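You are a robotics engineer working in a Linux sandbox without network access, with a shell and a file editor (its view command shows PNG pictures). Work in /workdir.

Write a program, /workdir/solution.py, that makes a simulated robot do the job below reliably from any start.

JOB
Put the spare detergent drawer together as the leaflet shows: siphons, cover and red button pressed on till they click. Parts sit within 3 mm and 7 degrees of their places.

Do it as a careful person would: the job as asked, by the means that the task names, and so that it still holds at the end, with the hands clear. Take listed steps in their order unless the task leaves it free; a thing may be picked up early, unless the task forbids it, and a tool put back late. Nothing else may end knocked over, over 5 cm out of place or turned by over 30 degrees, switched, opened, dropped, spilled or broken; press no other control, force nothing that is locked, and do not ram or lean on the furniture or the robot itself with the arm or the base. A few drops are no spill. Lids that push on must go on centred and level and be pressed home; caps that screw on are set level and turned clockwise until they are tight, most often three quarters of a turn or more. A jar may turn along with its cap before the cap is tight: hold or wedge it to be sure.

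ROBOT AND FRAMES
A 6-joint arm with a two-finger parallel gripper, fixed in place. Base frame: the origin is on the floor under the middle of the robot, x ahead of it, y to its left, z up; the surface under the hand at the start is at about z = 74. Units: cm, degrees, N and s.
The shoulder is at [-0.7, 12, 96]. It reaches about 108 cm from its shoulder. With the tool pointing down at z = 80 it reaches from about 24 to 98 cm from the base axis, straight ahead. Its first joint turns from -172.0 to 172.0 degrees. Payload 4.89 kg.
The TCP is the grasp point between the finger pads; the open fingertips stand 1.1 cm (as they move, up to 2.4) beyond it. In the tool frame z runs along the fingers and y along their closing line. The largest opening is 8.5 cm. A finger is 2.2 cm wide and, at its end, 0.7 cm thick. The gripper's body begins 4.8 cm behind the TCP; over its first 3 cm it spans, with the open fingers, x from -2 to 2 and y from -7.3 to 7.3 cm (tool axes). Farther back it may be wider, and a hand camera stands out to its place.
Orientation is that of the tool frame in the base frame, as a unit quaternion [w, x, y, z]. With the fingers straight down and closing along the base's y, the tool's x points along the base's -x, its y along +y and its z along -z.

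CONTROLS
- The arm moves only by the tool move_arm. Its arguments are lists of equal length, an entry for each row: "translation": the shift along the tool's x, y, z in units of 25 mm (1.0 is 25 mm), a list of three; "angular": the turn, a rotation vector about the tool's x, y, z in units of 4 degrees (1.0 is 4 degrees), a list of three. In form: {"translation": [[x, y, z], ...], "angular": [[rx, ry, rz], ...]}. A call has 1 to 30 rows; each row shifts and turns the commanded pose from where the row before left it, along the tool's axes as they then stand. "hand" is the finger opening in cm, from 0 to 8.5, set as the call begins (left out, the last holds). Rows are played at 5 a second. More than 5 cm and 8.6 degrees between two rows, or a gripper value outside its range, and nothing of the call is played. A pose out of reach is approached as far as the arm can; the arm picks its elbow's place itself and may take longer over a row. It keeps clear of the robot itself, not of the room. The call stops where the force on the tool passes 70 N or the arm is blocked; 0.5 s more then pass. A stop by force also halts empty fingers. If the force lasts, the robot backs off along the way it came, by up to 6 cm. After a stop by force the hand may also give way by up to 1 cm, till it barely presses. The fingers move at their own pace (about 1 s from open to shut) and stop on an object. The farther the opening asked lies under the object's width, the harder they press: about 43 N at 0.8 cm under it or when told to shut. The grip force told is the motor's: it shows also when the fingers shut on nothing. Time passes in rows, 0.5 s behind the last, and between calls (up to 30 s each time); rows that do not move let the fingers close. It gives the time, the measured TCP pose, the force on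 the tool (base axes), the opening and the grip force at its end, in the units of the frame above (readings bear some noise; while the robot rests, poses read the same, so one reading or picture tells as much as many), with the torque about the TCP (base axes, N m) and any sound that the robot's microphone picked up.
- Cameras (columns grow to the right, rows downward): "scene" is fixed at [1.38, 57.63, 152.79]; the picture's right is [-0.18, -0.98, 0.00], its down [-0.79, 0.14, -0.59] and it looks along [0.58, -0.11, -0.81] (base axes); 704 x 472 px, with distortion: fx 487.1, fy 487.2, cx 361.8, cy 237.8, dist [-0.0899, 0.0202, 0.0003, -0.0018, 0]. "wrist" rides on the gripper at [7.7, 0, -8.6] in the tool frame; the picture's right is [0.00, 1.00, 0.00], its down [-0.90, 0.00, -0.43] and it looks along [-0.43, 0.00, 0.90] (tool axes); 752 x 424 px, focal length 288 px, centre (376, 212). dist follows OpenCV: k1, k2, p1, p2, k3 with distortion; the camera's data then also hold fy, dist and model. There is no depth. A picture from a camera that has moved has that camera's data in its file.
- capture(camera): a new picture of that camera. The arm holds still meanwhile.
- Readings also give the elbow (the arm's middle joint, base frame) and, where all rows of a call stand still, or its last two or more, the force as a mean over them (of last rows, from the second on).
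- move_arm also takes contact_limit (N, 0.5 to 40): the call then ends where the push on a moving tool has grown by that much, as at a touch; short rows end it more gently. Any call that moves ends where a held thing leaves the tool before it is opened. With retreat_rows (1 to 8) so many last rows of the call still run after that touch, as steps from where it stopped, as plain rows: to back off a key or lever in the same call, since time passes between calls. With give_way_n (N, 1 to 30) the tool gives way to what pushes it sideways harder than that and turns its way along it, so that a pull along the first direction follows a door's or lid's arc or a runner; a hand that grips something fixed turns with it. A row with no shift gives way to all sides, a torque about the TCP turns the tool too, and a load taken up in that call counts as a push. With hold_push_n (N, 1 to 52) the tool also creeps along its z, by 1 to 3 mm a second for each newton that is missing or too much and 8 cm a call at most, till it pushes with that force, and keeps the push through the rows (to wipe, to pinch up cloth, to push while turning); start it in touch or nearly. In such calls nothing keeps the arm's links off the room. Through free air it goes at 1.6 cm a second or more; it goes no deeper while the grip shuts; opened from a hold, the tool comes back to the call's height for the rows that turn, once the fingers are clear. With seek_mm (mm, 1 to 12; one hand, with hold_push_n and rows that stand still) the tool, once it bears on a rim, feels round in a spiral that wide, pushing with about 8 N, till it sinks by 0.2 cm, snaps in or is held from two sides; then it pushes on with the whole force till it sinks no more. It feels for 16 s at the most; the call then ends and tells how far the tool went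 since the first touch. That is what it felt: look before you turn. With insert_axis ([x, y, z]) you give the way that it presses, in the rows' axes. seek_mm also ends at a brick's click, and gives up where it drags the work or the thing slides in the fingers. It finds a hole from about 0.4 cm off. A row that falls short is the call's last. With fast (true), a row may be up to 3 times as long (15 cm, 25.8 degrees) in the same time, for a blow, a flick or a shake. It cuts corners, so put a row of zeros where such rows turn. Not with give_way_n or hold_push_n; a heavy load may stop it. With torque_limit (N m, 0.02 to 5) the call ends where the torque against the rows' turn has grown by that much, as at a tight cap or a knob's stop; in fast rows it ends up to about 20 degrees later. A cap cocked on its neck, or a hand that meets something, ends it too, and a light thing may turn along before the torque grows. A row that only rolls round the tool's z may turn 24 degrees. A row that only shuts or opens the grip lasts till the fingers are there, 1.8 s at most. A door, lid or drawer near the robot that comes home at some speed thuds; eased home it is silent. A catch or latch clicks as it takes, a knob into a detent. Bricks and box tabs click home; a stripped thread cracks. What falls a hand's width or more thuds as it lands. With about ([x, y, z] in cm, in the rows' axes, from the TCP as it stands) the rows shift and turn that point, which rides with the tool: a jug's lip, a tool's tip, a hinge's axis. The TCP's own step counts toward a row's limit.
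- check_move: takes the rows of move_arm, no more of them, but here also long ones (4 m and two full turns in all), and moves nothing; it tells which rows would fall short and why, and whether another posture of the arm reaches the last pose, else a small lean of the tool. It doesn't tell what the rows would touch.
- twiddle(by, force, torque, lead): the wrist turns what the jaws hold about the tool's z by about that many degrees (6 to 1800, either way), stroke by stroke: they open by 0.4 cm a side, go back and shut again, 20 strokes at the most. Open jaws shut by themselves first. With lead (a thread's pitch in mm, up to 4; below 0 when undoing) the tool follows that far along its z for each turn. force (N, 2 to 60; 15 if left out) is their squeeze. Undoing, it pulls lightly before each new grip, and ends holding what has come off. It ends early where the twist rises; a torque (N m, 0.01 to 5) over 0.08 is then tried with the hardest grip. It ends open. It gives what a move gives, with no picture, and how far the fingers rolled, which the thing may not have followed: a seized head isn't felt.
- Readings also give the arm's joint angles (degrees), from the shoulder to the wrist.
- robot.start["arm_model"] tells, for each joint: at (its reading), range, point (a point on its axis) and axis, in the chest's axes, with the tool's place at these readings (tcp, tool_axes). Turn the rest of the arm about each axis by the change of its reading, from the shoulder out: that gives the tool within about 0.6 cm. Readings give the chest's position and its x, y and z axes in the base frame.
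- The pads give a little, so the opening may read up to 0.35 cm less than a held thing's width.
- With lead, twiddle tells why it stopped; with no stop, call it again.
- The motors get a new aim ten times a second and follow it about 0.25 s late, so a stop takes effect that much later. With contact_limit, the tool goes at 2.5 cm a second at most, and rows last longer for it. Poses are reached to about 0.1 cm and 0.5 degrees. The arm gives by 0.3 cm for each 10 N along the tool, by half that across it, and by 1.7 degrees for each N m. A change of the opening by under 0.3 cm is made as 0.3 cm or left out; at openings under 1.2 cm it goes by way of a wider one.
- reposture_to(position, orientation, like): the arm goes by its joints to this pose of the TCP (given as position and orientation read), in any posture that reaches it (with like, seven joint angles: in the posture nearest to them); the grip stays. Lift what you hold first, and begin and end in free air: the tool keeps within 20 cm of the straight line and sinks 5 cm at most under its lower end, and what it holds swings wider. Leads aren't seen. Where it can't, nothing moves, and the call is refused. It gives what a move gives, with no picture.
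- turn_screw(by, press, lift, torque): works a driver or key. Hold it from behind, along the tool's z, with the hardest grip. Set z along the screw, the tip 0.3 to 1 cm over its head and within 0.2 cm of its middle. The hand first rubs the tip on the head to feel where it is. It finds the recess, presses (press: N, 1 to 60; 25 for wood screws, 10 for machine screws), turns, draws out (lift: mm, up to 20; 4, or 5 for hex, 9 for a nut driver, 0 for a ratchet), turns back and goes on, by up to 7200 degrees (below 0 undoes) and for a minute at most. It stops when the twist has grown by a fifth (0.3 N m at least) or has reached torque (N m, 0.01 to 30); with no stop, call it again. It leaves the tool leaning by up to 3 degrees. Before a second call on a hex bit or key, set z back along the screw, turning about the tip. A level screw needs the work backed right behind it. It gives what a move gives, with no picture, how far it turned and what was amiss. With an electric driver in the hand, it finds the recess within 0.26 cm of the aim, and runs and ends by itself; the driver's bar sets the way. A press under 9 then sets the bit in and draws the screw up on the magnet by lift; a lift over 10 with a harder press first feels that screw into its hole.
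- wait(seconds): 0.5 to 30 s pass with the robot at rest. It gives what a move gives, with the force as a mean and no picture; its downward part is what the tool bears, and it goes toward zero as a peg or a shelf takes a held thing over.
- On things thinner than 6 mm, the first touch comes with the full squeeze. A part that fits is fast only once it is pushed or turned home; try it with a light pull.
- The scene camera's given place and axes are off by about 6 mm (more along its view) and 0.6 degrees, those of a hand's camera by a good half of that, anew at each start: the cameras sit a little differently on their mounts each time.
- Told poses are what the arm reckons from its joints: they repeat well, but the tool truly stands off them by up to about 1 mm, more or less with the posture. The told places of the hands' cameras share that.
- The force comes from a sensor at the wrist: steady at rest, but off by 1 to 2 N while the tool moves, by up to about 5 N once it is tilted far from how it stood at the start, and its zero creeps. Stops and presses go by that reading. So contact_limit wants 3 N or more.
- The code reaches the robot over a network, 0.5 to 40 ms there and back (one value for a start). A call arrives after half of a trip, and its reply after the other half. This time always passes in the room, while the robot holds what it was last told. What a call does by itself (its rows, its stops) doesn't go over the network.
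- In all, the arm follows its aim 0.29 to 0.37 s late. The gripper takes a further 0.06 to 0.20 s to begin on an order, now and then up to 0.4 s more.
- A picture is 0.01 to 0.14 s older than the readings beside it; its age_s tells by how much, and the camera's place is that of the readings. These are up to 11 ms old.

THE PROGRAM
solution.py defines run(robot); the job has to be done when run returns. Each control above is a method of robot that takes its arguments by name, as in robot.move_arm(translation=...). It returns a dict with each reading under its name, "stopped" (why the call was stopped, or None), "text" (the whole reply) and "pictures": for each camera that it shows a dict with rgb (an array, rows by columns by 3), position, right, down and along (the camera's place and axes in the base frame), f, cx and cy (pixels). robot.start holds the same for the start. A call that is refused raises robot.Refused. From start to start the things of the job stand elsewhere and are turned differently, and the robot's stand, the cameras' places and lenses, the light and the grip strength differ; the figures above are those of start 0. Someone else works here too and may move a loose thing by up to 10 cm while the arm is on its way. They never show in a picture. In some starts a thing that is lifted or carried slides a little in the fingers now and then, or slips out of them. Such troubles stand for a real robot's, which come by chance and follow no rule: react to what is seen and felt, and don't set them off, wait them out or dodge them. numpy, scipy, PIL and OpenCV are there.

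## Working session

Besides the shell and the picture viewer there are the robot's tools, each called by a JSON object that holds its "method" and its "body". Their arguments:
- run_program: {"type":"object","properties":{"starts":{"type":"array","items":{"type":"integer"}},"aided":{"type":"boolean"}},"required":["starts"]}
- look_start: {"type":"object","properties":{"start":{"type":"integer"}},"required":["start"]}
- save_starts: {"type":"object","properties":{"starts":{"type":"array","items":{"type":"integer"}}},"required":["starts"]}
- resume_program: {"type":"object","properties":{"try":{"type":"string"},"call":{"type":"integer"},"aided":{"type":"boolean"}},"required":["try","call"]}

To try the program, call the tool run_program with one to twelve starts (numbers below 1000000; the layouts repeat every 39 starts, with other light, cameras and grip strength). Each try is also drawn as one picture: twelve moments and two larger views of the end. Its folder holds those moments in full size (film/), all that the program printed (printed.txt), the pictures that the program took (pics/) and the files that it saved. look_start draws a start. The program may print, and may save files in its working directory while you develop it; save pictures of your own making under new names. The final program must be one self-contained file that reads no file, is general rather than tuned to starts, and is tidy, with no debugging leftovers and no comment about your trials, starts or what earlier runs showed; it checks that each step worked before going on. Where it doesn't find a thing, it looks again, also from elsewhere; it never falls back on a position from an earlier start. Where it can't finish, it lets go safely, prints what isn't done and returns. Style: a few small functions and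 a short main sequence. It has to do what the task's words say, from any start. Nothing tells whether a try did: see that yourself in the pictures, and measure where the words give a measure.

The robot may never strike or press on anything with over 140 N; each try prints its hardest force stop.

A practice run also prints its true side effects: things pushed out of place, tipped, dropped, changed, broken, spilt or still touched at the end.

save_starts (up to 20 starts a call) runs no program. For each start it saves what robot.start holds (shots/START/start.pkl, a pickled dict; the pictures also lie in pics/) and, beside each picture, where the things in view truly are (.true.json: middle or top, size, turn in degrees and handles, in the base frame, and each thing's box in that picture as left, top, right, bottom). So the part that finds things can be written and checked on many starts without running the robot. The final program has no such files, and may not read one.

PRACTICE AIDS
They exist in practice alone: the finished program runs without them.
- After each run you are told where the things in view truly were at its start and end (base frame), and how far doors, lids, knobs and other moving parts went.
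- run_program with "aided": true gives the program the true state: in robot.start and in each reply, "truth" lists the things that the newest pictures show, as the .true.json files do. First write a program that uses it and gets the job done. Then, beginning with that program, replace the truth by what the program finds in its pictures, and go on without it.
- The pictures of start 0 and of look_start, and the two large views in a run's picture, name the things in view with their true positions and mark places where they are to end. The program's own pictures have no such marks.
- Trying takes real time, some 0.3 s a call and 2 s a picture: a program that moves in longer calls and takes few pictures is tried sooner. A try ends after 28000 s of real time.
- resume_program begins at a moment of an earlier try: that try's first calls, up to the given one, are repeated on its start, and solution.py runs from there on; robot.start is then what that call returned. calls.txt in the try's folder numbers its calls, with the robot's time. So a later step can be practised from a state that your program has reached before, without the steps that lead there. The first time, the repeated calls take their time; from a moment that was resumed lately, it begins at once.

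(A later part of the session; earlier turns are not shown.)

```bash
cd /workdir && cat src/26_find.py src/30_arm.py
```

```text
# ---------------------------------------------------------------- finding parts

class Bench:
    """Where the tub and the parts are believed to be."""

    def __init__(self, tub):
        self.tub, self.poses = tub, {}

    def solids(self, but=None):
        return [(TUB, self.tub), (RACKS, self.tub)] + [
            (part.shape, pose) for part, pose in self.poses.items() if part is not but]

    @property
    def safe_height(self):
        """The height that clears whatever may stand on the board."""
        tops = [apply(pose, part.shape.corners)[:, 2].max() for part, pose in self.poses.items()]
        return max(tops + [self.tub[2, 3] + PANEL.high[2]]) + 1.2

    def ground(self, points, margin=0.0):
        """The height of the board, taken wider by a margin, or else of the table under points."""
        local = apply(inv(self.tub), points)[..., :2]
        on_board = ((local > BOARD.low[:2] - margin) & (local < BOARD.high[:2] + margin)).all(-1)
        return self.tub[2, 3] - BOARD_THICKNESS * ~on_board

    def set_down(self, shape, attitude, place):
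        """The pose in an attitude that has its middle over a place and stands on the ground there."""
        pose = frame(attitude[:3, :3], place - attitude[:3, :3] @ shape.middle)
        return shift(z=self.ground(place) - apply(pose, shape.corners)[:, 2].min()) @ pose

    def telling(self, view, part):
        """The pixels in which the part's tone can stand for nothing else."""
        mask = view.clear.copy()
        if part.tone in ("plastic", "green", "blue"):
            alike = [(TUB, self.tub)] if part.tone == "plastic" else [(PIPE_MARKS, self.tub)]
            alike += [(p.shape, pose) for p, pose in self.poses.items() if p is not part and part.tone == "plastic"]
            for shape, pose in alike:
                mask &= 1 - cv2.dilate(view.silhouette(shape, pose), np.ones((7, 7), np.uint8))
        return mask.astype(np.float32)

    def sightings(self, part, views):
        """Places in front of the leaflet at which the pictures show the part's tone, best first."""
        points = grid(self.tub @ shift(0, -10, 0.5), 52, 26.5, 0.5)
        masks = [self.telling(view, part) for view in views]
        seen = sum(view.plan(mask, points) for view, mask in zip(views, masks))
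        found = sum(view.plan(view.tone(part.tone) * mask, points) for view, mask in zip(views, masks))
        score = cv2.GaussianBlur((found / (seen + 0.3)).astype(np.float32), (0, 0), 0.8 * part.radius)
        places, least = [], max(0.06, 0.3 * score.max())
        while len(places) < 3 and score.max() > least:
            places.append(points[np.unravel_index(score.argmax(), score.shape)])
            score[np.linalg.norm(points - places[-1], axis=2) < part.radius + 2] = 0
        return places

    def headroom(self, shape, pose):
        """How far a posed shape floats over the ground; below zero it is sunk into it."""
        points = apply(pose, shape.skin)
        return np.min(points[:, 2] - self.ground(points, -0.25))

    def sights(self, part, views, place):
        sights = [Sight(view, view.tone(part.tone), self.telling(view, part), place, 1.3 * part.radius + 2,
                        self.solids(but=part)) for view in views]
        return [sight for sight in sights if sight.area * sight.step ** 2 > 0.1 * part.radius ** 2]

    def rate(self, part, guess, sights):
        """Fit the part from a guess. Returns its pose and how well that is borne out, from 0 to about 1."""
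        views = [sight.view for sight in sights]
        pose, share = fit(part, guess, views, level(0.25, 0.25, 4, 3), self.solids(but=part), search=8)
        room = self.headroom(part.shape, pose)
        return pose, np.sqrt(share * overlap(part, pose, sights)) - 0.15 * np.clip(abs(room - 0.05) - 0.15, 0, 0.6)

    def locate(self, part, views, place, hints=(), anyhow=False):
        """The part's best pose near a place, and its merit. hints are poses worth a try."""
        sights = self.sights(part, views, place)
        if not sights:
            return None, 0.0
        guesses = [align(part, self.set_down(part.shape, attitude, place), sights, self)
                   for attitude in part.attitudes(anyhow)]
        distinct = []
        for guess in sorted(guesses, key=lambda pose: -overlap(part, pose, sights))[:30]:
            fresh = all(apart(guess @ twin, other)[1] > 40 for other in distinct for twin in part.twins)
            if fresh and len(distinct) < (8 if anyhow else 2 * len(part.rests)):
                distinct.append(guess)
        tried = [self.rate(part, polish(part, guess, sights), sights) for guess in distinct]
        tried += [self.rate(part, hint, sights) for hint in hints]
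        views = [sight.view for sight in sights]
        return max(tried, key=lambda t: t[1] + part.marks(t[0], views) - 0.04 * (t[0][2, 2] < -0.7))

    def shown(self, part, views):
        """Whether the pictures show the part where it is believed to be."""
        sights = self.sights(part, views, apply(self.poses[part], part.shape.middle))
        return bool(sights) and overlap(part, self.poses[part], sights) > 0.45

    def levelled(self, part, pose, views):
        """The pose made exact where the part plainly lies flat; a round part is rolled to its plain attitude."""
        about = shift(*part.shape.middle)
        if part.shape is SIPHON and 30 < tilt(pose) < 150:
            pose = pose @ turn(Z, -np.degrees(np.arctan2(pose[2, 0], pose[2, 1])))
        lean = np.cross(part.rest_of(pose)[2, :3], pose[2, :3])
        if np.linalg.norm(lean) * part.radius < 0.12:
            pose = pose @ about @ from_twist(np.r_[0, 0, 0, lean]) @ inv(about)
            pose = fit(part, pose, views, level(0.2, 0.2, 2, 0.02), self.solids(but=part), reaches=(2, 1.5))[0]
        return pose

    def search(self, part, views, around=None):
        """The part's best pose in the pictures, or only close around a place, and how well they bear it out."""
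        found = [self.locate(part, views, place) for place in self.sightings(part, views)
                 if around is None or np.linalg.norm(place - around) < 12 + part.radius]
        return max(found, key=lambda f: f[1], default=(None, 0.0))

    def seat(self, part, like):
        """The part's place in the tub, turned the way that is nearest to a pose."""
        return min((self.tub @ part.seat @ twin for twin in part.twins), key=lambda seat: apart(seat, like)[1])

    def seated(self, part, views):
        """A part's pose fitted by its edges at its seat, and whether the pictures show it there."""
        seat, middle = self.seat(part, self.poses[part]), shift(*part.shape.middle)
        pose, share = fit(part, seat, views, spread(0.2, 2), self.solids(part), search=10)
        distance, angle = apart(seat @ middle, pose @ middle)
        return pose, share > (0.48 if part.tone == "plastic" else 0.3) and distance < 0.25 and angle < 4

    def holds(self, part, pose):
        """Whether a part at a pose is in its seat, or has at least entered it."""
        seat = self.seat(part, pose)
        x, y, z = apply(inv(seat) @ pose, part.shape.middle) - part.shape.middle
        return np.hypot(x, y) < 0.3 and z < part.engaged and apart(seat, pose)[1] < 6


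class Sight:
    """A small picture of one tone round a place, as a camera aimed at that place would take it."""

    def __init__(self, view, tone, mask, place, radius, screens):
        self.view, self.eye, self.step = view, view.pose[:3, 3], radius / 40
        along = unit(place - self.eye)
        right = unit(np.cross(view.pose[:3, 1], along))
        self.axes, self.range = np.c_[right, np.cross(along, right), along], np.linalg.norm(place - self.eye)
        points = grid(frame(self.axes, place), radius, radius, self.step)
        self.open = view.plan(mask, points) > 0.99
        self.tone = (view.plan(tone, points) * self.open).astype(np.float32)
        self.area = self.tone.sum()
        for shape, pose in screens:
            blank = self.open & (self.tone < 0.3)
            if self.area and blank.any() and shape.near(apply(inv(pose), place), radius + 8):
                nearer = points[blank] - 0.25 * radius * unit(points[blank] - self.eye)
                self.open[blank] = ~shape.hides(apply(inv(pose), nearer), apply(inv(pose), self.eye))

    def draw(self, shape, pose, tops_only=False):
        mask = np.zeros(self.open.shape, np.uint8)
        for hull in shape.hulls:
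            points = apply(pose, hull)
            if tops_only:
                up = np.abs(pose[2, :3]).argmax()
                points = points[(hull[:, up] - hull[:, up].mean()) * pose[2, up] > 0]
            local = (points - self.eye) @ self.axes
            pixels = 8 * (40 + local[:, :2] / local[:, 2:] * self.range / self.step)
            cv2.fillConvexPoly(mask, cv2.convexHull(np.round(pixels).astype(np.int32)), 1, shift=3)
        return mask * self.open


def centroid(mask):
    moments = cv2.moments(mask.astype(np.float32))
    return np.array([moments["m10"], moments["m01"]]) / moments["m00"] if moments["m00"] > 1 else np.full(2, 40.0)


def align(part, pose, sights, bench, rounds=3):
    """Shift a pose, near the ground, until its silhouettes are centred on the tone in all sights."""
    rows = np.vstack([sight.axes[:, :2].T for sight in sights] + [0.3 * Z])
    for _ in range(rounds):
        offsets = [s.step * (centroid(s.tone) - centroid(s.draw(part.shape, pose, part.tops_only))) for s in sights]
        drop = bench.set_down(part.shape, pose, apply(pose, part.shape.middle))[2, 3] - pose[2, 3]
        pose = shift(*np.linalg.lstsq(rows, np.r_[np.ravel(offsets), 0.3 * drop], rcond=None)[0]) @ pose
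    return pose


def polish(part, pose, sights):
    """Turn and shift a pose in small steps for as long as the overlap grows."""
    best = overlap(part, pose, sights)
    for size in (1, 1, 0.5, 0.25):
        across = max(pose[:3, :3].T, key=lambda axis: abs(axis @ pose[:3, 0]) - abs(axis[2]))
        steps = [turn(axis, 7 * size) for axis in (Z, across, np.cross(Z, across))]
        for step in steps + [shift(*(0.4 * size * axis)) for axis in (X, Y, Z)]:
            for move in (step, inv(step)):
                about = shift(*apply(pose, part.shape.middle))
                moved = about @ move @ inv(about) @ pose
                score = overlap(part, moved, sights)
                if score > best + 0.004:
                    pose, best = moved, score
    return pose


def overlap(part, pose, sights):
    """How well a posed part's silhouettes and its tone cover each other, from 0 to 1."""
    both = either = 0.0
    for sight in sights:
        whole = sight.draw(part.shape, pose)
        toned = sight.draw(part.shape, pose, True) if part.tops_only else whole
        both += (toned * sight.tone).sum()
        either += toned.sum() + sight.area - (whole * sight.tone).sum() + 1
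    return both / either
# ---------------------------------------------------------------- arm

JOINT_MARGINS = np.array([5, 5, -1, 12, 5, 5, 6])


class Chain:
    """Forward and inverse kinematics from the arm model that the robot tells."""

    def __init__(self, start):
        model, chest = start["arm_model"], np.array(start["chest position"])
        self.rest, self.limits = np.array(model["at"], float), np.array(model["range"], float)
        self.points, self.axes = np.array(model["point"]) + chest, unit(model["axis"])
        self.crosses = [np.cross(np.eye(3), axis) for axis in self.axes]
        self.tool = frame(tool_pose(start)[:3, :3], np.array(model["tcp"]) + chest)

    def forward(self, joints):
        """The tool's pose, and a point and the axis of each joint."""
        rot, pos, points, axes = np.eye(3), np.zeros(3), [], []
        for point, axis, k, angle in zip(self.points, self.axes, self.crosses, np.radians(joints - self.rest)):
            points.append(rot @ point + pos)
            axes.append(rot @ axis)
            rot = rot @ (np.eye(3) + np.sin(angle) * k + (1 - np.cos(angle)) * k @ k)
            pos = points[-1] - rot @ point
        return frame(rot, pos) @ self.tool, np.array(points), np.array(axes)

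    def seed(self, pose):
        """The start's posture, swung towards the pose and with the wrist rolled to match it."""
        joints = self.rest.copy()
        goal, home = pose[:2, 3] - self.points[0, :2], self.tool[:2, 3] - self.points[0, :2]
        joints[0] += np.degrees(np.arctan2(home[0] * goal[1] - home[1] * goal[0], home @ goal))
        rest = inv(self.forward(joints)[0]) @ pose
        joints[6] += np.degrees(np.arctan2(rest[1, 0] - rest[0, 1], rest[0, 0] + rest[1, 1]))
        return joints

    def within(self, joints, caution):
        """Whether joint angles keep away from the limits, and from a straight wrist, by a share of the margins."""
        free = np.minimum(joints - self.limits[:, 0], self.limits[:, 1] - joints)
        return (free >= caution * JOINT_MARGINS).all() and abs(joints[5] - 90) < 90 - 20 * caution

    def solve(self, pose):
        """Joint angles for a pose, or None if it is out of reach."""
        joints = self.seed(pose)
        for _ in range(25):
            tool, points, axes = self.forward(joints)
            error = np.r_[pose[:3, 3] - tool[:3, 3], 30 * rotvec(pose @ inv(tool))]
            if np.abs(error).max() < 1e-3:
                joints[6] = (joints[6] + 180) % 360 - 180
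                return joints if self.within(joints, 0.3) else None
            jacobian = np.c_[np.cross(axes, tool[:3, 3] - points), 30 * axes].T
            step = np.linalg.solve(jacobian.T @ jacobian + 0.05 * np.eye(7), jacobian.T @ error)
            joints = joints + np.degrees(step) * min(1, 0.5 / max(np.abs(step).max(), 1e-9))
        return None


def tool_pose(reading):
    w, x, y, z = reading["orientation"]
    return frame(Rotation.from_quat([x, y, z, w]).as_matrix(), reading["position"])


def line(start, goal, step=3.0, swing=7.0):
    """Poses along the straight way to a goal, at most a step and a swing apart."""
    length, angle = apart(start, goal)
    count = max(1, int(np.ceil(max(length / step, angle / swing))))
    twist = to_twist(inv(start) @ goal)
    return [start @ from_twist(twist * k / count) for k in range(1, count + 1)]


def rows_along(start, poses):
    steps = np.array([to_twist(inv(a) @ b) for a, b in zip([start] + poses, poses)])
    return (steps[:, :3] / 2.5).tolist(), (np.degrees(steps[:, 3:]) / 4).tolist()


class Trouble(Exception):
    """A step went wrong in a way that calls for a fresh look and another try."""


class Arm:
    """The robot's controls, in poses."""

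    def __init__(self, robot):
        self.robot, self.reading, self.chain = robot, robot.start, Chain(robot.start)
        first = View(robot.start["pictures"]["wrist"])
        self.mount, self.fault, self.gain = inv(self.pose) @ first.told, np.eye(4), None
        self.clicked = False

    @property
    def pose(self):
        return tool_pose(self.reading)

    @property
    def gap(self):
        return self.reading["finger_gap"]

    def play(self, poses, **options):
        """Run through poses. Returns why the arm stopped early, or None."""
        shifts, turns = rows_along(self.pose, poses)
        for k in range(0, len(shifts), 30):
            try:
                self.reading = self.robot.move_arm(translation=shifts[k:k + 30], angular=turns[k:k + 30], **options)
            except self.robot.Refused as refusal:
                raise Trouble(f"a move was refused ({refusal})") from refusal
            self.clicked |= bool(re.search(r"heard:.*(snap|click)", self.reading["text"]))
            if self.reading["stopped"]:
                break
        return self.reading["stopped"]

    def move(self, poses, **options):
        """Run through poses and come to rest, where nothing should be in the way."""
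        reason = self.play(poses + poses[-1:], **options)
        if reason:
            raise Trouble(reason)

    def slide(self, way, step=2.0, **options):
        """Shift the hand without turning it. Returns why it stopped early, or None."""
        return self.play(line(self.pose, shift(*way) @ self.pose, step), **options)

    def align(self, goal):
        """Go to a pose close by. The arm ignores very small steps, so the way leads over a detour."""
        start = self.pose
        if apart(start, goal)[1] > 0.3:
            self.move([shift(z=0.3) @ goal @ turn(Z, 1.5), shift(z=0.3) @ goal @ turn(Z, 1.5), goal])
        else:
            goal = frame(start[:3, :3], goal[:3, 3])
            self.move([shift(z=0.3) @ goal, shift(z=0.3) @ goal, goal])

    def swing(self, start, goal):
        """Poses along a straight line, with the hand turning the way that its joints allow."""
        joints, target = np.array(self.reading["joint angles"]), self.chain.solve(goal)
        if target is None:
            raise Trouble("a pose is out of reach")
        count = int(max(apart(start, goal)[0] / 3, np.abs(target - joints).sum() / 12, 1)) + 1
        error = rotvec(inv(self.chain.forward(joints)[0]) @ start)
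        return [frame((self.chain.forward(joints + s * (target - joints))[0]
                       @ from_twist(np.r_[0, 0, 0, (1 - s) * error]))[:3, :3],
                      start[:3, 3] + s * (goal[:3, 3] - start[:3, 3])) for s in np.linspace(0, 1, count + 1)[1:]]

    def push(self, force, rows=5, **options):
        """Bear straight down with a force."""
        self.play([self.pose] * rows, hold_push_n=force, **options)

    def seek(self):
        """Feel round for the opening on whose rim the held part stands, and sink into it."""
        self.push(10, seek_mm=4, insert_axis=(-self.pose[2, :3]).tolist())

    def set_gap(self, gap):
        self.play([self.pose], hand=float(np.clip(gap, 0, WIDE_OPEN)))

    def look(self):
        view = View(self.robot.capture(camera="wrist")["pictures"]["wrist"], self.gain)
        return view.ride(self.mount, self.fault, self.gap)

    def viewpoint(self, target, heading, lean, distance):
        """The tool pose that aims the hand's camera at a point, leaning from the vertical."""
        camera = frame(pos=target) @ turn(Z, heading) @ turn(Y, -lean) @ DOWN @ turn(Z, 90) @ shift(z=-distance)
        return camera @ inv(self.mount)
```

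```bash
cd /workdir && cat src/40_plan.py
```

```text
# ---------------------------------------------------------------- planning

# Where a part lies, how to take it (the tool's pose in the part's frame, the width held, the opening
# to come with, and the side to come from, in the part's axes) and where to put it.
Plan = namedtuple("Plan", "source grasp width opening side target")
STANDOFF = 4.0
ROOMY = 1.0
STEEPEST = 62
OPEN_ROW = -23


def room(cloud, solids):
    """The least distance between points with radii and posed shapes, up to ROOMY."""
    least = ROOMY
    for shape, pose in solids:
        local = apply(inv(pose), cloud[:, :3])
        near = shape.near(local, cloud[:, 3:] + least)
        if near.any():
            least = min(least, (shape.distance(local[near]) - cloud[near, 3]).min())
    return least


def placed(cloud, pose):
    return np.c_[apply(pose, cloud[:, :3]), cloud[:, 3]]


class Planner:
    """Chooses grasps, places and viewpoints that the arm reaches without touching anything."""

    def __init__(self, arm, bench):
        self.arm, self.bench, self.solved, self.failed = arm, bench, {}, []

    def joints(self, tool):
        """The joint angles for a pose if it is in reach with the wrist well over the table."""
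        chain, key = self.arm.chain, tuple(np.round(np.r_[3 * tool[:3, 3], 60 * tool[:3, :3].ravel()]))
        if key not in self.solved:
            joints = chain.solve(tool)
            fine = joints is not None and chain.within(joints, 1)
            self.solved[key] = joints if fine and chain.forward(joints)[1][3:6, 2].min() > TABLE_Z + 13 else None
        return self.solved[key]

    def over(self, tool, gap, load=()):
        """The pose straight above at which the hand and the points of its load clear everything on the bench."""
        cloud = np.vstack([hand_cloud(round(gap, 1))] + [(*point, 0) for point in load])
        lowest = (apply(tool, cloud[:, :3])[:, 2] - cloud[:, 3]).min()
        tool = shift(z=max(0, self.bench.safe_height - lowest)) @ tool
        depth = -room(placed(cloud, tool), [(LEAFLET, self.bench.tub @ LEAFLET_PLACE)])
        return shift(z=2 * max(0, depth)) @ tool

    def reaches(self, tool, gap, load=()):
        """Whether the arm gets to a pose from above."""
        return self.joints(tool) is not None and self.joints(self.over(tool, gap, load)) is not None

    def shunned(self, tool):
        """How many steps have failed with the hand at about this pose."""
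        return sum(np.less(apart(tool, other), (1.5, 20)).all() for other in self.failed)

    def crowding(self, tool, gaps, but=None):
        """A cost for how near the hand comes to things, the ground and the leaflet; infinite if it touches."""
        cloud = placed(np.vstack([hand_cloud(round(gap, 1)) for gap in gaps]), tool)
        height = (cloud[:, 2] - cloud[:, 3] - self.bench.ground(cloud[:, :3], 0.15)).min()
        free = room(cloud, self.bench.solids(but)) if height > 0.1 else 0
        leaflet = room(cloud, [(LEAFLET, self.bench.tub @ LEAFLET_PLACE)]) if free > 0.08 else -9
        return np.inf if leaflet < -3 else 0.3 / free - 0.3 + 0.02 / height + 0.6 * (ROOMY - leaflet)

    def grasps(self, part, pose):
        """Ways to hold a part that lies at a pose, as (cost, grasp, width), cheapest first."""
        found = []
        for grip, sign, angle in itertools.product(part.grips, (1, -1), range(0, 360, 15)):
            closing = sign * np.asarray(grip.axis)
            slope = abs(pose[2, :3] @ closing)
            first = -Z if abs(closing[2]) < 0.5 else Y
            hand = frame(np.c_[np.cross(closing, first), closing, first], grip.middle) @ turn(Y, angle)
            lean = 180 - tilt(pose @ hand)
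            if slope > 0.7 or lean > STEEPEST:
                continue
            for (rank, depth), side in itertools.product(enumerate(grip.depths), (0, -0.55, 0.55, -0.85, 0.85)):
                cost = grip.cost + 0.35 * rank + (lean / 40) ** 2 + 4 * slope + 0.2 * bool(angle % 90)
                cost += bool(side) * (0.1 if lean > 20 else 0.8) + (abs(side) > 0.6)
                found.append((cost, hand @ shift(side, 0, depth - fingertip(grip.width)), grip.width))
        return sorted(found, key=lambda f: f[0])

    def approach(self, part, pose, grasp, width):
        """The cost of the best way to come to a grasp, the opening for it and the side to come from."""
        best, itself, tool = (np.inf, None, None), [(part.shape, pose)], pose @ grasp
        if room(placed(hand_cloud(round(width, 1)), tool), itself) < -0.1:
            return best
        for spare, side, cost in ((1.4, Z, 0), (1.4, -tool[:3, 2], 0.2), (0.7, Z, 0.2)):
            gap, start = round(min(width + spare, WIDE_OPEN), 1), shift(*(STANDOFF * side)) @ tool
            if best[0] > cost + 0.2:
                way = [shift(*(k * side)) @ tool for k in range(4)] + [shift(z=up) @ start for up in (0, 2, 4, 6)]
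                free = min(room(placed(hand_cloud(gap), at), itself) for at in way)
                cost += 0.3 / free - 0.3 if free > 0.1 else np.inf
            if best[0] > cost + 0.2 and self.reaches(start, gap, apply(inv(grasp), part.shape.corners)):
                cost += self.crowding(tool, (width, gap), part) + self.crowding(start, (gap,), part)
                best = min(best, (cost, gap, side @ pose[:3, :3]), key=lambda b: b[0])
        return best

    def transfer(self, part, pose, targets, steepest=STEEPEST):
        """The best plan to bring a part from a pose to one of the targets, or None."""
        best, plan = 12.0, None
        for cost, grasp, width in self.grasps(part, pose) if targets else ():
            if cost >= best:
                break
            near = [target for target in targets if 180 - tilt(target @ grasp) <= steepest]
            start = self.joints(pose @ grasp) if near else None
            if start is None:
                continue
            taking, opening, side = self.approach(part, pose, grasp, width)
            taking += 4 * self.shunned(pose @ grasp)
            for target in near:
                total = cost + taking + ((180 - tilt(target @ grasp)) / 40) ** 2 + self.shunned(target @ grasp)
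                end = self.joints(target @ grasp) if total < best else None
                total += np.inf if end is None else np.abs(end - start).sum() / 600 + (end[6] / 170) ** 4
                if total < best and self.reaches(target @ grasp, width, apply(inv(grasp), part.shape.corners)):
                    total += self.crowding(target @ grasp, (width, width + 0.7), part)
                    if total < best:
                        best, plan = total, Plan(pose, grasp, width, opening, side, target)
        return plan

    def open_places(self, part, attitudes):
        """Poses of a part, turned all ways, at the roomiest spot on the table in front of the board."""
        spots = grid(self.bench.tub @ shift(y=OPEN_ROW), 24, 2, 2).reshape(-1, 3)
        free = np.min([shape.distance(apply(inv(pose), spots)) for shape, pose in self.bench.solids(part)], axis=0)
        off_reach = np.abs(np.linalg.norm(spots[:, :2] - self.arm.chain.points[0, :2], axis=1) - 58)
        spot = spots[np.argmax(np.minimum(free, part.radius + 14) - 0.25 * off_reach)]
        return [self.bench.set_down(part.shape, turn(Z, yaw) @ attitude, spot)
                for attitude in attitudes for yaw in range(0, 360, 30)]

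    def onward(self, part, pose):
        """A plan to take a part straight to its seat, or else to stand it up in the open. Failing that it goes
        in with the hand at a slant; what can't stand may need a steep one, and is then let go early."""
        def seats(short):
            return [self.bench.tub @ part.seat @ shift(z=short) @ twin for twin in part.twins]

        if plan := self.transfer(part, pose, seats(part.short), 8):
            return plan
        if not part.stands:
            return self.transfer(part, pose, seats(part.engaged - 0.2))
        stood_up = tilt(pose) < 10 and apply(inv(self.bench.tub), pose[:3, 3])[1] < OPEN_ROW + 3
        return (self.transfer(part, pose, [] if stood_up else self.open_places(part, [UPRIGHT]))
                or self.transfer(part, pose, seats(part.short), 25))

    def next_move(self, part, pose):
        """A plan that brings a part onward; or else lays it in the open, if possible so that the next one can."""
        if plan := self.onward(part, pose):
            return plan
        places = self.open_places(part, part.halfway)
        while plan := self.transfer(part, pose, places):
            if self.onward(part, plan.target):
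                return plan
            places = [place for place in places if apart(place, plan.target)[1] > 40]
        places = self.open_places(part, [pose])
        return self.transfer(part, pose, [place for place in places if np.greater(apart(place, pose), (8, 50)).any()])

    def parking(self, part, plan):
        """A place in the open for a part that is held as planned, in the attitude that it was taken in."""
        places = [place for place in self.open_places(part, [plan.source])
                  if self.reaches(place @ plan.grasp, plan.width, apply(inv(plan.grasp), part.shape.corners))
                  and self.crowding(place @ plan.grasp, (plan.width + 0.7,), part) < 3]
        return min(places, key=lambda place: apart(place, plan.source)[1], default=plan.source)

    def fingertips_on(self, point, but=None):
        """A pose with the shut fingertips on a point, straight down unless that is out of reach; or None."""
        now, best, chosen = np.array(self.arm.reading["joint angles"]), np.inf, None
        for lean, yaw in itertools.product((0, 6, 12, 20), range(0, 360, 45)):
            tool = (frame(self.bench.tub[:3, :3], point) @ turn(Z, yaw) @ DOWN @ turn(X, lean)
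                    @ shift(0, -0.5 * bool(lean), -fingertip(0)))
            if lean < best and self.reaches(tool, 0):
                cost = lean + np.abs(self.joints(tool) - now).sum() / 300 + self.crowding(shift(z=0.5) @ tool, (0,), but)
                best, chosen = min((best, chosen), (cost, tool), key=lambda option: option[0])
        return chosen

    def viewpoints(self, place, distance, count, leans=(28, 42), points=None, but=None):
        """Poses from which to look at a place from well apart, with the points hidden as little as may be."""
        points = place[None] if points is None else points
        now, options, chosen = np.array(self.arm.reading["joint angles"]), [], []
        for heading, (rank, lean) in itertools.product(range(0, 360, 20), enumerate(leans)):
            tool = self.arm.viewpoint(place, heading, lean, distance)
            joints = self.joints(tool)
            if joints is None or apply(tool, hand_cloud(WIDE_OPEN)[:, :3])[:, 2].min() < self.bench.safe_height:
                continue
            eye = (tool @ self.arm.mount)[:3, 3]
            hidden = np.any([shape.hides(apply(inv(pose), points), apply(inv(pose), eye))
                             for shape, pose in self.bench.solids(but)], axis=0)
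            cost = 4 * hidden.mean() + 0.5 * rank + np.abs(joints - now).sum() / 500 + (joints[6] / 150) ** 2
            options.append((cost + 2 * self.crowding(tool, (WIDE_OPEN,)), unit(eye - place), tool))
        while options and len(chosen) < count:
            chosen.append(min(options, key=lambda o: o[0] + sum(
                4 * max(0, 0.65 - np.linalg.norm(o[1] - other[1])) / 0.65 for other in chosen)))
            options = [o for o in options if o is not chosen[-1] and np.isfinite(o[0])]
        return [tool for cost, _, tool in chosen if np.isfinite(cost)]
```

```bash
cd /workdir && cat src/50_work.py src/60_skills.py src/90_main.py
```

```text
# ---------------------------------------------------------------- looking and moving about

SURE = 0.58
SURVEY = [(24, 0), (0, -18), (-24, -6), (-22, 10), (24, -22), (24, 10), (0, 0), (-24, -26), (42, -8), (-42, -8)]
WALL_JOINT = (-0.39, 3.86, RIM)


class Worker:
    """The arm at the bench: it travels, looks, and keeps track of the part in the hand."""

    def __init__(self, arm, tub):
        self.arm, self.bench = arm, Bench(tub)
        self.planner = Planner(arm, self.bench)
        self.held, self.plan, self.as_taken, self.in_hand, self.done = None, None, None, None, set()

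    @property
    def load(self):
        """The pose of the part in the hand."""
        return self.arm.pose @ self.in_hand

    @property
    def gripping(self):
        """Whether the fingers stand at the width of what they are to hold."""
        return max(self.plan.width - 0.45, 0.35 * self.plan.width) < self.arm.gap < self.plan.width + 0.25

    def over(self, tool):
        load = apply(self.in_hand, self.held.shape.corners) if self.held else ()
        return self.planner.over(tool, self.arm.gap, load)

    def rise(self):
        high = self.over(self.arm.pose)
        if high[2, 3] > self.arm.pose[2, 3] + 0.3:
            self.arm.move(line(self.arm.pose, high, 1.5))

    def travel(self, goal, gap=None):
        """Go up, across and down to a pose; the fingers may take another opening on the way across."""
        self.rise()
        poses = [self.arm.pose]
        for pose in self.arm.swing(self.arm.pose, self.over(goal)):
            poses += line(poses[-1], self.over(pose), 4.0, 8.0)
        self.arm.move(poses[1:], **({} if gap is None else {"hand": float(gap)}))
        if self.arm.pose[2, 3] > goal[2, 3] + 0.3:
            self.arm.move(line(self.arm.pose, goal, 1.5), contact_limit=8)
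        if apart(self.arm.pose, goal)[0] > 1:
            raise Trouble("the arm fell short")

    def tour(self, viewpoints):
        views = []
        for tool in viewpoints:
            self.travel(tool, WIDE_OPEN)
            views.append(self.arm.look())
        return views

    def touch(self, point, start, but=None):
        """Set the shut fingertips on a point, from a height. Returns how much higher than the point they met something."""
        tool = self.planner.fingertips_on(point, but)
        if tool is None:
            raise Trouble("the fingers can't get to a place")
        self.travel(shift(z=start) @ tool, 0)
        self.arm.slide(tool[:3, 3] - 0.7 * Z - self.arm.pose[:3, 3], 0.2, contact_limit=4)
        if self.arm.pose[2, 3] > tool[2, 3] - 0.55:
            self.arm.push(5, 3)
        return self.arm.pose[2, 3] - tool[2, 3]

    def learn_camera(self):
        """Look at the tub from several sides and feel its height, to fix its pose and the hand camera's.
        Returns the views."""
        arm, bench, viewpoints = self.arm, self.bench, self.planner.viewpoints
        middle = apply(bench.tub, (0, 0, RIM))
        views = self.tour(viewpoints(middle, 23, 3) + viewpoints(middle, 27, 1, (55, 48))
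                          + viewpoints(middle, 21, 1, (3, 12, 20)))
        bench.tub, arm.fault, count = calibrate(views, bench.tub, arm.fault, 1.0)
        higher = self.touch(apply(bench.tub, WALL_JOINT), 1.2) if count >= 3 else np.inf
        if abs(higher) > 0.6:
            raise Trouble("the pictures of the tub don't agree")
        bench.tub, arm.fault, _ = calibrate(views, shift(z=higher) @ bench.tub, arm.fault, 0.01)
        return views

    def survey(self, stops, views=()):
        """Look over the bench from a number of stops and note where the missing parts are."""
        bench, views = self.bench, list(views)
        for x, y in SURVEY[:stops]:
            views += self.tour(self.planner.viewpoints(apply(bench.tub, (x, y, 0)), 36, 1, (15, 28, 42)))
        for part in sorted(PARTS, key=lambda p: p.tone == "plastic"):
            if part not in bench.poses and views:
                pose, merit = self.look_at_rack(views) if part is GREY_GRILLE else (None, 0)
                if merit < 0.5:
                    pose, merit = max((pose, merit), bench.search(part, views), key=lambda found: found[1])
                if merit > 0.35:
                    bench.poses[part] = pose

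    def look_at_rack(self, views):
        """Look for the grille, which shows little colour, at its rack; from close by if the views don't do."""
        rack = apply(self.bench.tub, GRILLE_RACK)
        pose, merit = self.bench.locate(GREY_GRILLE, views, rack)
        if merit > 0.5:
            return pose, merit
        return self.bench.locate(GREY_GRILLE, self.tour(self.planner.viewpoints(rack, 24, 3, (42, 28))), rack)

    def review(self, views, around, but):
        """Note loose parts that have turned up close around a place."""
        for part in PARTS:
            loose = part in self.bench.poses and part not in self.done and part is not but
            if loose and not self.bench.shown(part, views):
                pose, merit = self.bench.search(part, views, around)
                if merit > 0.5 and apart(pose, self.bench.poses[part])[0] < 11 + 2 * part.radius:
                    self.bench.poses[part] = pose

    def examine(self, part):
        """Find a loose part and measure its pose from close by."""
        for attempt in range(4):
            if part not in self.bench.poses:
                self.survey(3 + 3 * attempt)
            if part in self.bench.poses and self.measure(part, attempt > 0):
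                return
        raise Trouble(f"the {part.name} is not to be seen")

    def measure(self, part, again):
        bench, guess = self.bench, self.bench.poses[part]
        place, points = apply(guess, part.shape.middle), apply(guess, part.shape.skin[::7])
        count, leans = 3 if again or part.period > 180 or part is RED_BUTTON else 2, (42, 28) if again else (28, 42)
        views = self.tour(self.planner.viewpoints(place, 20 + 0.7 * part.radius, count, leans, points, part))
        if not views:
            raise Trouble(f"the camera can't get to the {part.name}")
        self.review(views, place, part)
        if part.tone == "plastic" and apart(guess, bench.seat(part, guess))[0] < 12:
            pose, home = bench.seated(part, views)
            if home:
                bench.poses[part] = pose
                return True
        pose, merit = bench.locate(part, views, place, [guess])
        if merit < SURE:
            pose, merit = max((pose, merit), bench.search(part, views), key=lambda found: found[1])
        if merit < SURE + 0.1 and again:
            near = place if pose is None else apply(pose, part.shape.middle)
            askew, its_merit = bench.locate(part, views, near, anyhow=True)
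            pose, merit = max((pose, merit), (askew, its_merit - 0.06), key=lambda found: found[1])
        if merit < 0.35:
            del bench.poses[part]
            return False
        bench.poses[part] = bench.levelled(part, pose, views)
        return merit > SURE - 0.1 * again and np.linalg.norm(apply(pose, part.shape.middle) - place) < 5

    def inspect(self, parts):
        """Look at parts that were put into the tub. Returns those that aren't in their seats."""
        bench, astray = self.bench, []
        points = np.vstack([apply(bench.poses[part], part.shape.skin[::5]) for part in parts])
        points = points[points[:, 2] > bench.tub[2, 3] + RIM - 1]
        views = self.tour(self.planner.viewpoints(points.mean(0), 23, 3, points=points, but=parts[0]))
        bench.tub = fit(TUB_BODY, bench.tub, views, level(0.15, 0.01, 0.5, 0.02), bench.solids()[2:], search=6)[0]
        for part in parts:
            bench.poses[part], home = bench.seated(part, views)
            if not home:
                astray.append(part)
        return astray
# ---------------------------------------------------------------- handling

IN_PLANE = np.array([1, 0, 1, 0, 1, 0])
NUDGES = [(0, 0), (0.12, 0.1), (-0.12, -0.1)]
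# How a held part may have moved between the pads since it was taken (across, along the closing line, up): hardly,
# straight down or anyhow. With each, how many pixels to search and how much better the picture must then agree.
SLIPS = [(spread((0.04, 0.05, 0.04), (0.25, 0.5, 0.25)), 4, 0), (spread((0.03, 0.05, 0.5), (0.25, 0.4, 0.25)), 25, 0.06),
         (spread((0.4, 0.1, 0.5), (4, 10, 4)), 30, 0.22)]


def pick(worker, part, plan):
    """Take a part as planned, after a last look from just above it."""
    arm, bench = worker.arm, worker.bench
    side = plan.source[:3, :3] @ plan.side
    worker.planner.failed.append(plan.source @ plan.grasp)
    worker.travel(shift(*(STANDOFF * side)) @ plan.source @ plan.grasp, plan.opening)
    seen, share = fit(part, plan.source, [arm.look()], level(0.2, 0.03, 2, 0.4), bench.solids(part), search=8)
    goal = seen @ plan.grasp
    if share < 0.3 or apart(goal, plan.source @ plan.grasp)[0] > 0.6:
        raise Trouble(f"the {part.name} has moved")
    arm.align(shift(*((STANDOFF - 0.5) * side)) @ goal)
    if arm.slide(goal[:3, 3] - arm.pose[:3, 3], 0.5, contact_limit=7) and apart(arm.pose, goal)[0] > 0.2:
        raise Trouble(f"the fingers met something over the {part.name}")
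    off = IN_PLANE * to_twist(inv(arm.pose) @ goal)
    arm.set_gap(plan.width - 1.0)
    worker.plan = plan
    if not worker.gripping:
        arm.set_gap(max(plan.opening, arm.gap + 0.7))
        raise Trouble(f"the fingers missed the {part.name}")
    worker.planner.failed.pop()
    worker.held = part
    worker.in_hand = worker.as_taken = from_twist(off) @ inv(plan.grasp)
    del bench.poses[part]
    worker.rise()


def sense_load(worker, view):
    """Measure how the held part sits in the fingers, in which it may have slid."""
    arm, part, plan = worker.arm, worker.held, worker.plan
    across = unit(np.cross(arm.pose[:3, 1], Z))
    pads = frame(np.c_[across, arm.pose[:3, 1], np.cross(across, arm.pose[:3, 1])],
                 apply(arm.pose, (0, 0, fingertip(plan.width) - 0.6)))
    fits = [fit(part, arm.pose @ worker.as_taken, [view], sigma, worker.bench.solids(), search, pivot=pads) + (margin,)
            for sigma, search, margin in SLIPS]
    pose, share, _ = max(fits, key=lambda f: f[1] - f[2])
    if share < 0.2 or not worker.gripping:
        raise Trouble(f"the {part.name} is not seen in the hand")
    worker.in_hand = inv(arm.pose) @ pose


def let_go(worker):
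    """Open the fingers a little and draw them off the part, the way that they came."""
    arm, pose = worker.arm, worker.load
    arm.set_gap(arm.gap + 0.7)
    worker.bench.poses[worker.held], worker.held = pose, None
    arm.slide(2.5 * unit(0.5 * Z + pose[:3, :3] @ worker.plan.side), 0.5)


def put_down(worker, target):
    """Set the held part on the ground."""
    arm = worker.arm
    worker.travel(shift(z=2.5) @ target @ inv(worker.in_hand))
    sense_load(worker, arm.look())
    arm.align(shift(z=1.0) @ target @ inv(worker.in_hand))
    arm.slide(-2.6 * Z, 0.15, contact_limit=4)
    let_go(worker)


def aim(worker):
    """Line the held part up over its seat, by pictures that show both. Returns the seat's pose."""
    arm, bench, part = worker.arm, worker.bench, worker.held
    for _ in range(4):
        view = arm.look()
        sense_load(worker, view)
        screens = [(part.shape, worker.load)] + bench.solids()[2:]
        tub, share = fit(TUB_BODY, bench.tub, [view], level(0.1, 0.06, 0.3, 0.1), screens, search=6)
        if share < 0.3:
            raise Trouble("the tub is not where it was")
        seat = tub @ inv(bench.tub) @ bench.seat(part, worker.plan.target)
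        goal = seat @ shift(z=part.entry + 0.9) @ inv(worker.in_hand)
        distance, angle = apart(arm.pose, goal)
        if angle > 0.3 or distance > 0.3:
            arm.align(goal)
        if angle < 1 and distance < 0.3:
            break
    return seat


def insert(worker):
    """Lower the held part into its seat as far as it goes lightly, and let go of it."""
    arm, part, target = worker.arm, worker.held, worker.plan.target
    planned = worker.bench.seat(part, target)
    worker.planner.failed.append(target @ worker.plan.grasp)
    worker.travel(planned @ shift(z=part.entry + 1.6) @ inv(worker.in_hand))
    for nudge in NUDGES:
        seat = aim(worker)

        def height():
            return (inv(seat) @ worker.load)[2, 3]

        if not arm.slide(apply(seat, (*nudge, part.entry + 0.4)) - worker.load[:3, 3], 0.4, contact_limit=8):
            if not arm.slide(-0.9 * seat[:3, 2], 0.15, contact_limit=6):
                arm.slide((target[2, 3] - planned[2, 3] - 0.45 - height()) * seat[:3, 2], 0.3, contact_limit=8)
        if height() > part.engaged and not arm.clicked:
            arm.seek()
        if not worker.gripping:
            raise Trouble(f"the {part.name} slipped out")
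        if height() < part.engaged or arm.clicked:
            return let_go(worker)
        arm.slide((1 + max(0, part.entry - height())) * Z, 0.5)
    raise Trouble(f"the {part.name} does not go in")


def press(worker, part):
    """Push a part home with the shut fingertips, no harder than it takes."""
    arm, bench = worker.arm, worker.bench
    seat = bench.seat(part, bench.poses[part])
    if -0.3 < worker.touch(apply(seat, part.press), part.engaged + 0.7, part) < part.engaged + 0.1:
        for force in (15, 27, 39, 52) if part.clicks else (15, 27):
            if not arm.clicked:
                arm.push(force)
        bench.poses[part] = seat
    arm.slide(4 * Z, 1.0)


def make_room(worker, part):
    """Move the loose part that is nearest to a hemmed-in one into the open."""
    bench, planner = worker.bench, worker.planner
    skin = apply(bench.poses[part], part.shape.skin)
    gaps = {other: other.shape.distance(apply(inv(pose), skin)).min()
            for other, pose in bench.poses.items() if other is not part and other not in worker.done}
    for other in sorted((other for other in gaps if gaps[other] < 8), key=gaps.get):
        worker.examine(other)
        if plan := planner.transfer(other, bench.poses[other], planner.open_places(other, [bench.poses[other]])):
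            pick(worker, other, plan)
            return put_down(worker, plan.target)
    raise Trouble(f"the fingers can't get at the {part.name}")


def bring(worker, part):
    """Take a part one move nearer to its seat. Returns whether it is now in there."""
    worker.examine(part)
    bench, pose = worker.bench, worker.bench.poses[part]
    worker.arm.clicked = False
    if bench.holds(part, pose):
        return True
    plan = worker.planner.next_move(part, pose)
    if plan is None:
        make_room(worker, part)
        return False
    pick(worker, part, plan)
    if bench.holds(part, plan.target):
        insert(worker)
        return True
    put_down(worker, plan.target)
    return False


def make_fast(worker, part):
    """Press a part that is in its seat home where it needs that. Returns whether it is home."""
    if part.clicks:
        press(worker, part)
        return worker.arm.clicked
    if worker.inspect([part]):
        press(worker, part)
        return not worker.inspect([part])
    return True


def recover(worker):
    """Get the hand empty and clear after something went wrong."""
    arm, bench, part = worker.arm, worker.bench, worker.held
    if part:
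        arm.play([arm.pose] * 3)
        if not worker.gripping:
            bench.poses[part] = bench.set_down(part.shape, worker.load, apply(worker.load, part.shape.middle))
            worker.held = None
        else:
            worker.travel(shift(z=3) @ worker.planner.parking(part, worker.plan) @ inv(worker.in_hand))
            arm.slide(-3.6 * Z, 0.2, contact_limit=4)
            let_go(worker)
    worker.rise()


def install(worker, part):
    """Bring a part into its seat and make it fast, trying again after trouble. Returns whether that worked."""
    worker.planner.failed.clear()
    for _ in range(16):
        try:
            recover(worker)
            if bring(worker, part) and make_fast(worker, part):
                worker.done.add(part)
                return True
        except Trouble as trouble:
            print(f"{part.name}: {trouble}; trying again")
    return False


def get_bearings(arm):
    """Find the tub from where the arm stands, and then the parts. Returns the worker."""
    board = rough_tub([View(arm.robot.capture(camera="scene")["pictures"]["scene"]), arm.look()])
    if board is None:
        raise Trouble("the work board is not to be seen")
    worker = Worker(arm, board @ turn(Z, 180 * (board[:2, 1] @ board[:2, 3] < 0)))
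    overview = worker.tour(worker.planner.viewpoints(board[:3, 3], 45, 1, (12, 24)))
    tub = find_tub(overview) if overview else None
    if tub is None:
        raise Trouble("the tub is not to be seen")
    worker.bench.tub, arm.gain = tub, overview[0].gain
    views = overview + worker.learn_camera()
    for view in views:
        view.pose = view.told @ arm.fault
    worker.survey(3, views)
    return worker


def set_up(arm):
    """Get the bearings, from one place after another. Returns the worker, or None."""
    home = arm.pose
    for step in ((0, 0, 0), (0, -20, 8), (0, 20, 8), (-12, 0, 12)):
        try:
            arm.slide(max(0, home[2, 3] - arm.pose[2, 3]) * Z)
            arm.move(arm.swing(arm.pose, shift(*step) @ home))
            return get_bearings(arm)
        except Trouble as trouble:
            print(f"{trouble}; looking again from elsewhere")
    return None


def check(worker):
    """Look over all the parts that show, and put right those that have left their seats."""
    showing = [part for part in PARTS[::-1] if part in worker.done and part.shape is not SIPHON]
    for part in reversed(worker.inspect(showing) if showing else []):
        worker.done.remove(part)
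        install(worker, part)


def withdraw(worker):
    """Leave the empty hand open and well over the work."""
    worker.arm.slide(8 * Z, hand=WIDE_OPEN)
def run(robot):
    worker = set_up(Arm(robot))
    if worker is None:
        print("Not done: the tub was not found, so no part has been put in.")
        return
    for part in PARTS:
        if not install(worker, part):
            break
    for step in (check, withdraw):
        try:
            recover(worker)
            step(worker)
        except Trouble as trouble:
            print(f"At the end: {trouble}.")
    missing = [part.name for part in PARTS if part not in worker.done]
    print(f"Not done: {', '.join(missing)}." if missing else "The drawer is put together.")
```

```bash
cd /workdir && cat ed.py build.py dev.py inject.py x3.py sm.py && ls runs | tail -15
```

```text
def sub(f,a,b,n=1):
    s=open('/workdir/src/'+f).read(); assert s.count(a)>=1,(f,a); s=s.replace(a,b) if n==0 else s.replace(a,b,n); open('/workdir/src/'+f,'w').write(s)
def between(f,a,b,new):
    s=open('/workdir/src/'+f).read(); i=s.index(a); j=s.index(b,i) if b else len(s); open('/workdir/src/'+f,'w').write(s[:i]+new+s[j:])
import glob,sys
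def source(last='99'):
    return '\n\n'.join(open(f).read() for f in sorted(glob.glob('/workdir/src/*.py')) if f.split('/')[-1][:2]<=last)
if __name__=='__main__':
    s=source()
    for extra in sys.argv[1:]: s+='\n\n'+open(extra).read()
    open('/workdir/solution.py','w').write(s)
# ---- development wrapper (not part of the solution)
import sys as _sys, pickle as _pickle, time as _time, traceback as _tb, os as _os
np.set_printoptions(precision=2,suppress=True,linewidth=170)
_LOG=open('log.txt','w'); _S={'n':0,'pic':0,'w':None,'truth':{},'t':0}
_TN={GREEN_SIPHON:'green siphon',BLUE_SIPHON:'blue siphon',GREY_GRILLE:'grey powder grille',BLUE_COVER:'pale blue siphon cover',TEAL_GATE:'teal liquid gate',RED_BUTTON:'red release button',FRONT_PANEL:'drawer front panel',GEL_INSERT:'yellow gel insert'}
def L(*a): print(*a,file=_LOG,flush=True)
def _tw(p):
    t=to_twist(p); return f'{t[:3]} {np.degrees(t[3:]).round(1)}'
class _Robot:
    def __init__(s,r): s.r=r; s.start=r.start; s.Refused=r.Refused
    def __getattr__(s,name):
        f=getattr(s.r,name)
        def call(**k):
            _S['n']+=1; r=f(**k)
            for t in r.get('truth') or []: _S['truth'][t['name']]=t
            if name=='capture':
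                _S['pic']+=1; _S['last']=r['pictures'][k['camera']]
            else:
                o={a:b for a,b in k.items() if a not in('translation','angular')}
                w=_S['w']; p=tool_pose(r); loc=apply(inv(w.bench.tub),p[:3,3]) if w else p[:3,3]
                tx=r['text']; snd=[l for l in tx.split('\n') if l.startswith('heard') or 'first touch' in l or 'seek' in l.lower() or 'sank' in l.lower()]
                L(f"   #{_S['n']} t{r.get('t',0):.0f} {len(k.get('translation',[]))}r {o} -> {loc} tilt {180-tilt(p):.1f} F{np.array(r['ft_force']).round(0)} gap {r['finger_gap']:.2f}/{r['finger_force']:.0f}", (r['stopped'] or '')[:70], ' '.join(snd)[:260])
            return r
        return call
def _wrap(owner,name,after=None):
    f=getattr(owner,name) if not isinstance(owner,dict) else owner[name]
    def g(*a,**k):
        if not after: L(name.upper(),*[x.name for x in a if isinstance(x,Part)])
        r=f(*a,**k)
        if after: after(r,*a,**k)
        return r
    if isinstance(owner,dict): owner[name]=g
    else: setattr(owner,name,g)
def _look(v,arm):
    v.n=_S['n']; w=_S['w']
    _pickle.dump(dict(pic=_S['last'],gain=v.gain,mount=arm.mount,fault=arm.fault,gap=arm.gap,tool=arm.pose,tub=w and w.bench.tub,poses=w and {p.name:x for p,x in w.bench.poses.items()},held=w and w.held and (w.held.name,w.in_hand,w.plan.width),truth=dict(_S['truth'])),open(f'v{v.n:03d}.pkl','wb'))
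    L(f'   #{v.n} picture')
def _vs(part,pose):
    t=_S['truth'].get(_TN[part])
    if not t or pose is None: return ''
    return f"vs truth {apply(pose,part.shape.middle)-t['centre']} tilt {t.get('tilt')}"
def _where(part,pose):
    if pose is None: return 'None'
    p=inv(_S['w'].bench.tub)@pose
    return f'{apply(p,part.shape.middle)} tilt {tilt(p):.1f} yaw {np.degrees(np.arctan2(p[1,0],p[0,0])):.0f} {_vs(part,pose)}'
_wrap(Arm,'look',_look)
_wrap(Worker,'__init__',lambda r,w,*a: _S.update(w=w))
_wrap(Bench,'locate',lambda r,b,part,*a,**k: L(f'  locate {part.name} {r[1]:.2f}',_where(part,r[0])))
_wrap(Planner,'transfer',lambda r,pl,part,*a: L('  plan',part.name,r and f'w{r.width} open {r.opening:.1f} lean {180-tilt(r.source@r.grasp):.0f}->{180-tilt(r.target@r.grasp):.0f} tip {apply(r.grasp,(0,0,fingertip(r.width)))} side {r.source[:3,:3]@r.side} to {apply(inv(pl.bench.tub),r.target[:3,3])}'))
_wrap(Worker,'touch',lambda r,*a: L(f'  touch {r:.2f}'))
_wrap(Worker,'inspect',lambda r,*a: L('  astray',[p.name for p in r]))
_wrap(globals(),'calibrate',lambda r,*a: L('  calibrate',r[0][:3,3],_tw(r[1]),r[2]))
_wrap(globals(),'sense_load',lambda r,w,*a: L('  in hand',_tw(w.in_hand@w.plan.grasp),_vs(w.held,w.load)))
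_fit=fit
def fit(body,guess,views,*a,**k):
    r=_fit(body,guess,views,*a,**k); who=_sys._getframe(1).f_code.co_name
    if who not in('rate','calibrate','levelled','panel_marks'):
        L(f"  fit[{who}] {getattr(body,'name','tub')} share {r[1]:.2f} moved {_tw(inv(guess)@r[0])}",_vs(body,r[0]) if isinstance(body,Part) else '')
        _pickle.dump((getattr(body,'name','tub'),[getattr(v,'n',0) for v in views],guess,r[0]),open(f'fits.pkl','ab'))
    return r
for _n in ('make_room','pick','put_down','insert','press','let_go','install'): _wrap(globals(),_n)
_ti=Trouble.__init__
def _tinit(s,*a): L('TROUBLE',*a); _ti(s,*a)
Trouble.__init__=_tinit
_run=run
def run(robot):
    t0=_time.process_time()
    try: _run(_Robot(robot))
    except Exception: L(_tb.format_exc()); __import__("builtins").print("CRASH")
    L('cpu',_time.process_time()-t0)
# ---- fault injection (development only)
_F={'rng':None,'left':None}
class _Faulty:
    def __init__(s,r):
        s.r=r; s.start=r.start; s.Refused=r.Refused; _F['rng']=np.random.default_rng(int(np.asarray(r.start['pictures']['wrist']['rgb']).sum())); _F['seen']=None; _F['count']={}
    def __getattr__(s,name):
        f=getattr(s.r,name)
        if name!='move_arm': return f
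        def call(**k):
            w=_S['w']
            if not (w and w.held): _F['seen']=None; return f(**k)
            if _F['seen'] is not w.plan:
                _F['seen']=w.plan; c=_F['count'][w.held]=_F['count'].get(w.held,0)+1; _F['left']=DROP(w.held,c,_F['rng'])
            n=len(k['translation'])
            if _F['left'] is None or 'hand' in k: return f(**k)
            if _F['left']>=n: _F['left']-=n; return f(**k)
            m=max(1,_F['left']); _F['left']=None
            f(**{**k,'translation':k['translation'][:m],'angular':k['angular'][:m]})
            z=dict(translation=[[0,0,0]],angular=[[0,0,0]])
            f(hand=min(8.5,w.plan.width+0.6),**z); r=dict(f(hand=w.plan.width-1.0,**z)); r['stopped']='INJECTED: the held thing left the tool'
            return r
        return call
_run2=run
def run(robot): _run2(_Faulty(robot))
def DROP(part,count,rng): return int(rng.integers(5,20)) if count==(2 if part.shape is SIPHON else 1) else None
import builtins as _b
def print(*a,**k):
    if k.get('file'): _b.print(*a,**k)
def _run(robot):
    worker=set_up(Arm(robot))
    _b.print('failed:',[part.name for part in PARTS if not install(worker,part)])
    recover(worker); check(worker); withdraw(worker)
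# sm.py run... : one line per part of what happened
import sys,re,glob
for pat in sys.argv[1:]:
  for d in sorted(glob.glob(f'/workdir/runs/{pat}*')):
    try: lines=open(d+'/log.txt').read().split('\n')
    except FileNotFoundError: continue
    out=[]; cur='setup:'; last=0
    for l in lines:
        m=re.match(r'\s+#(\d+)',l)
        if m: last=int(m[1])
        if l.startswith('INSTALL'): out.append(cur); cur=l.split()[1 if 'cover' not in l else 2][:5]+f'@{last}:'
        elif l.startswith('PICK'): cur+='K'
        elif l.startswith('PUT_DOWN'): cur+='d'
        elif l.startswith('INSERT'): cur+='I'
        elif l.startswith('PRESS'): cur+='p'
        elif l.startswith('MAKE_ROOM'): cur+='G'
        elif 'seek_mm' in l: cur+='s'
        elif 'heard' in l and 'snap' in l: cur+='*'
        elif l.startswith('TROUBLE'): cur+=f'[{last} '+re.sub(r'stopped in row \d+: |the |;.*','',l[8:]).replace('INJECTED: held thing left tool','INJ').replace('held thing left tool','DROP')[:28]+']'
        elif l.startswith('  astray') and "'" in l: cur+=f'({last} {l[9:]})'
        elif l.startswith('Traceback'): cur+='CRASH'
    t=' '.join(out+[cur]); t=re.sub(r'(([A-Za-z]*)\[\d+ ([^\]]*)\])(\2\[\d+ \3\]){2,}',r'\1...',t); print(d.split('/')[-1],t,'end',last)
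019_start36
019_start37
019_start38
019_start39
019_start40
019_start41
019_start68
020_start10
020_start17
020_start20
020_start22
020_start24
020_start26
020_start33
020_start35
```

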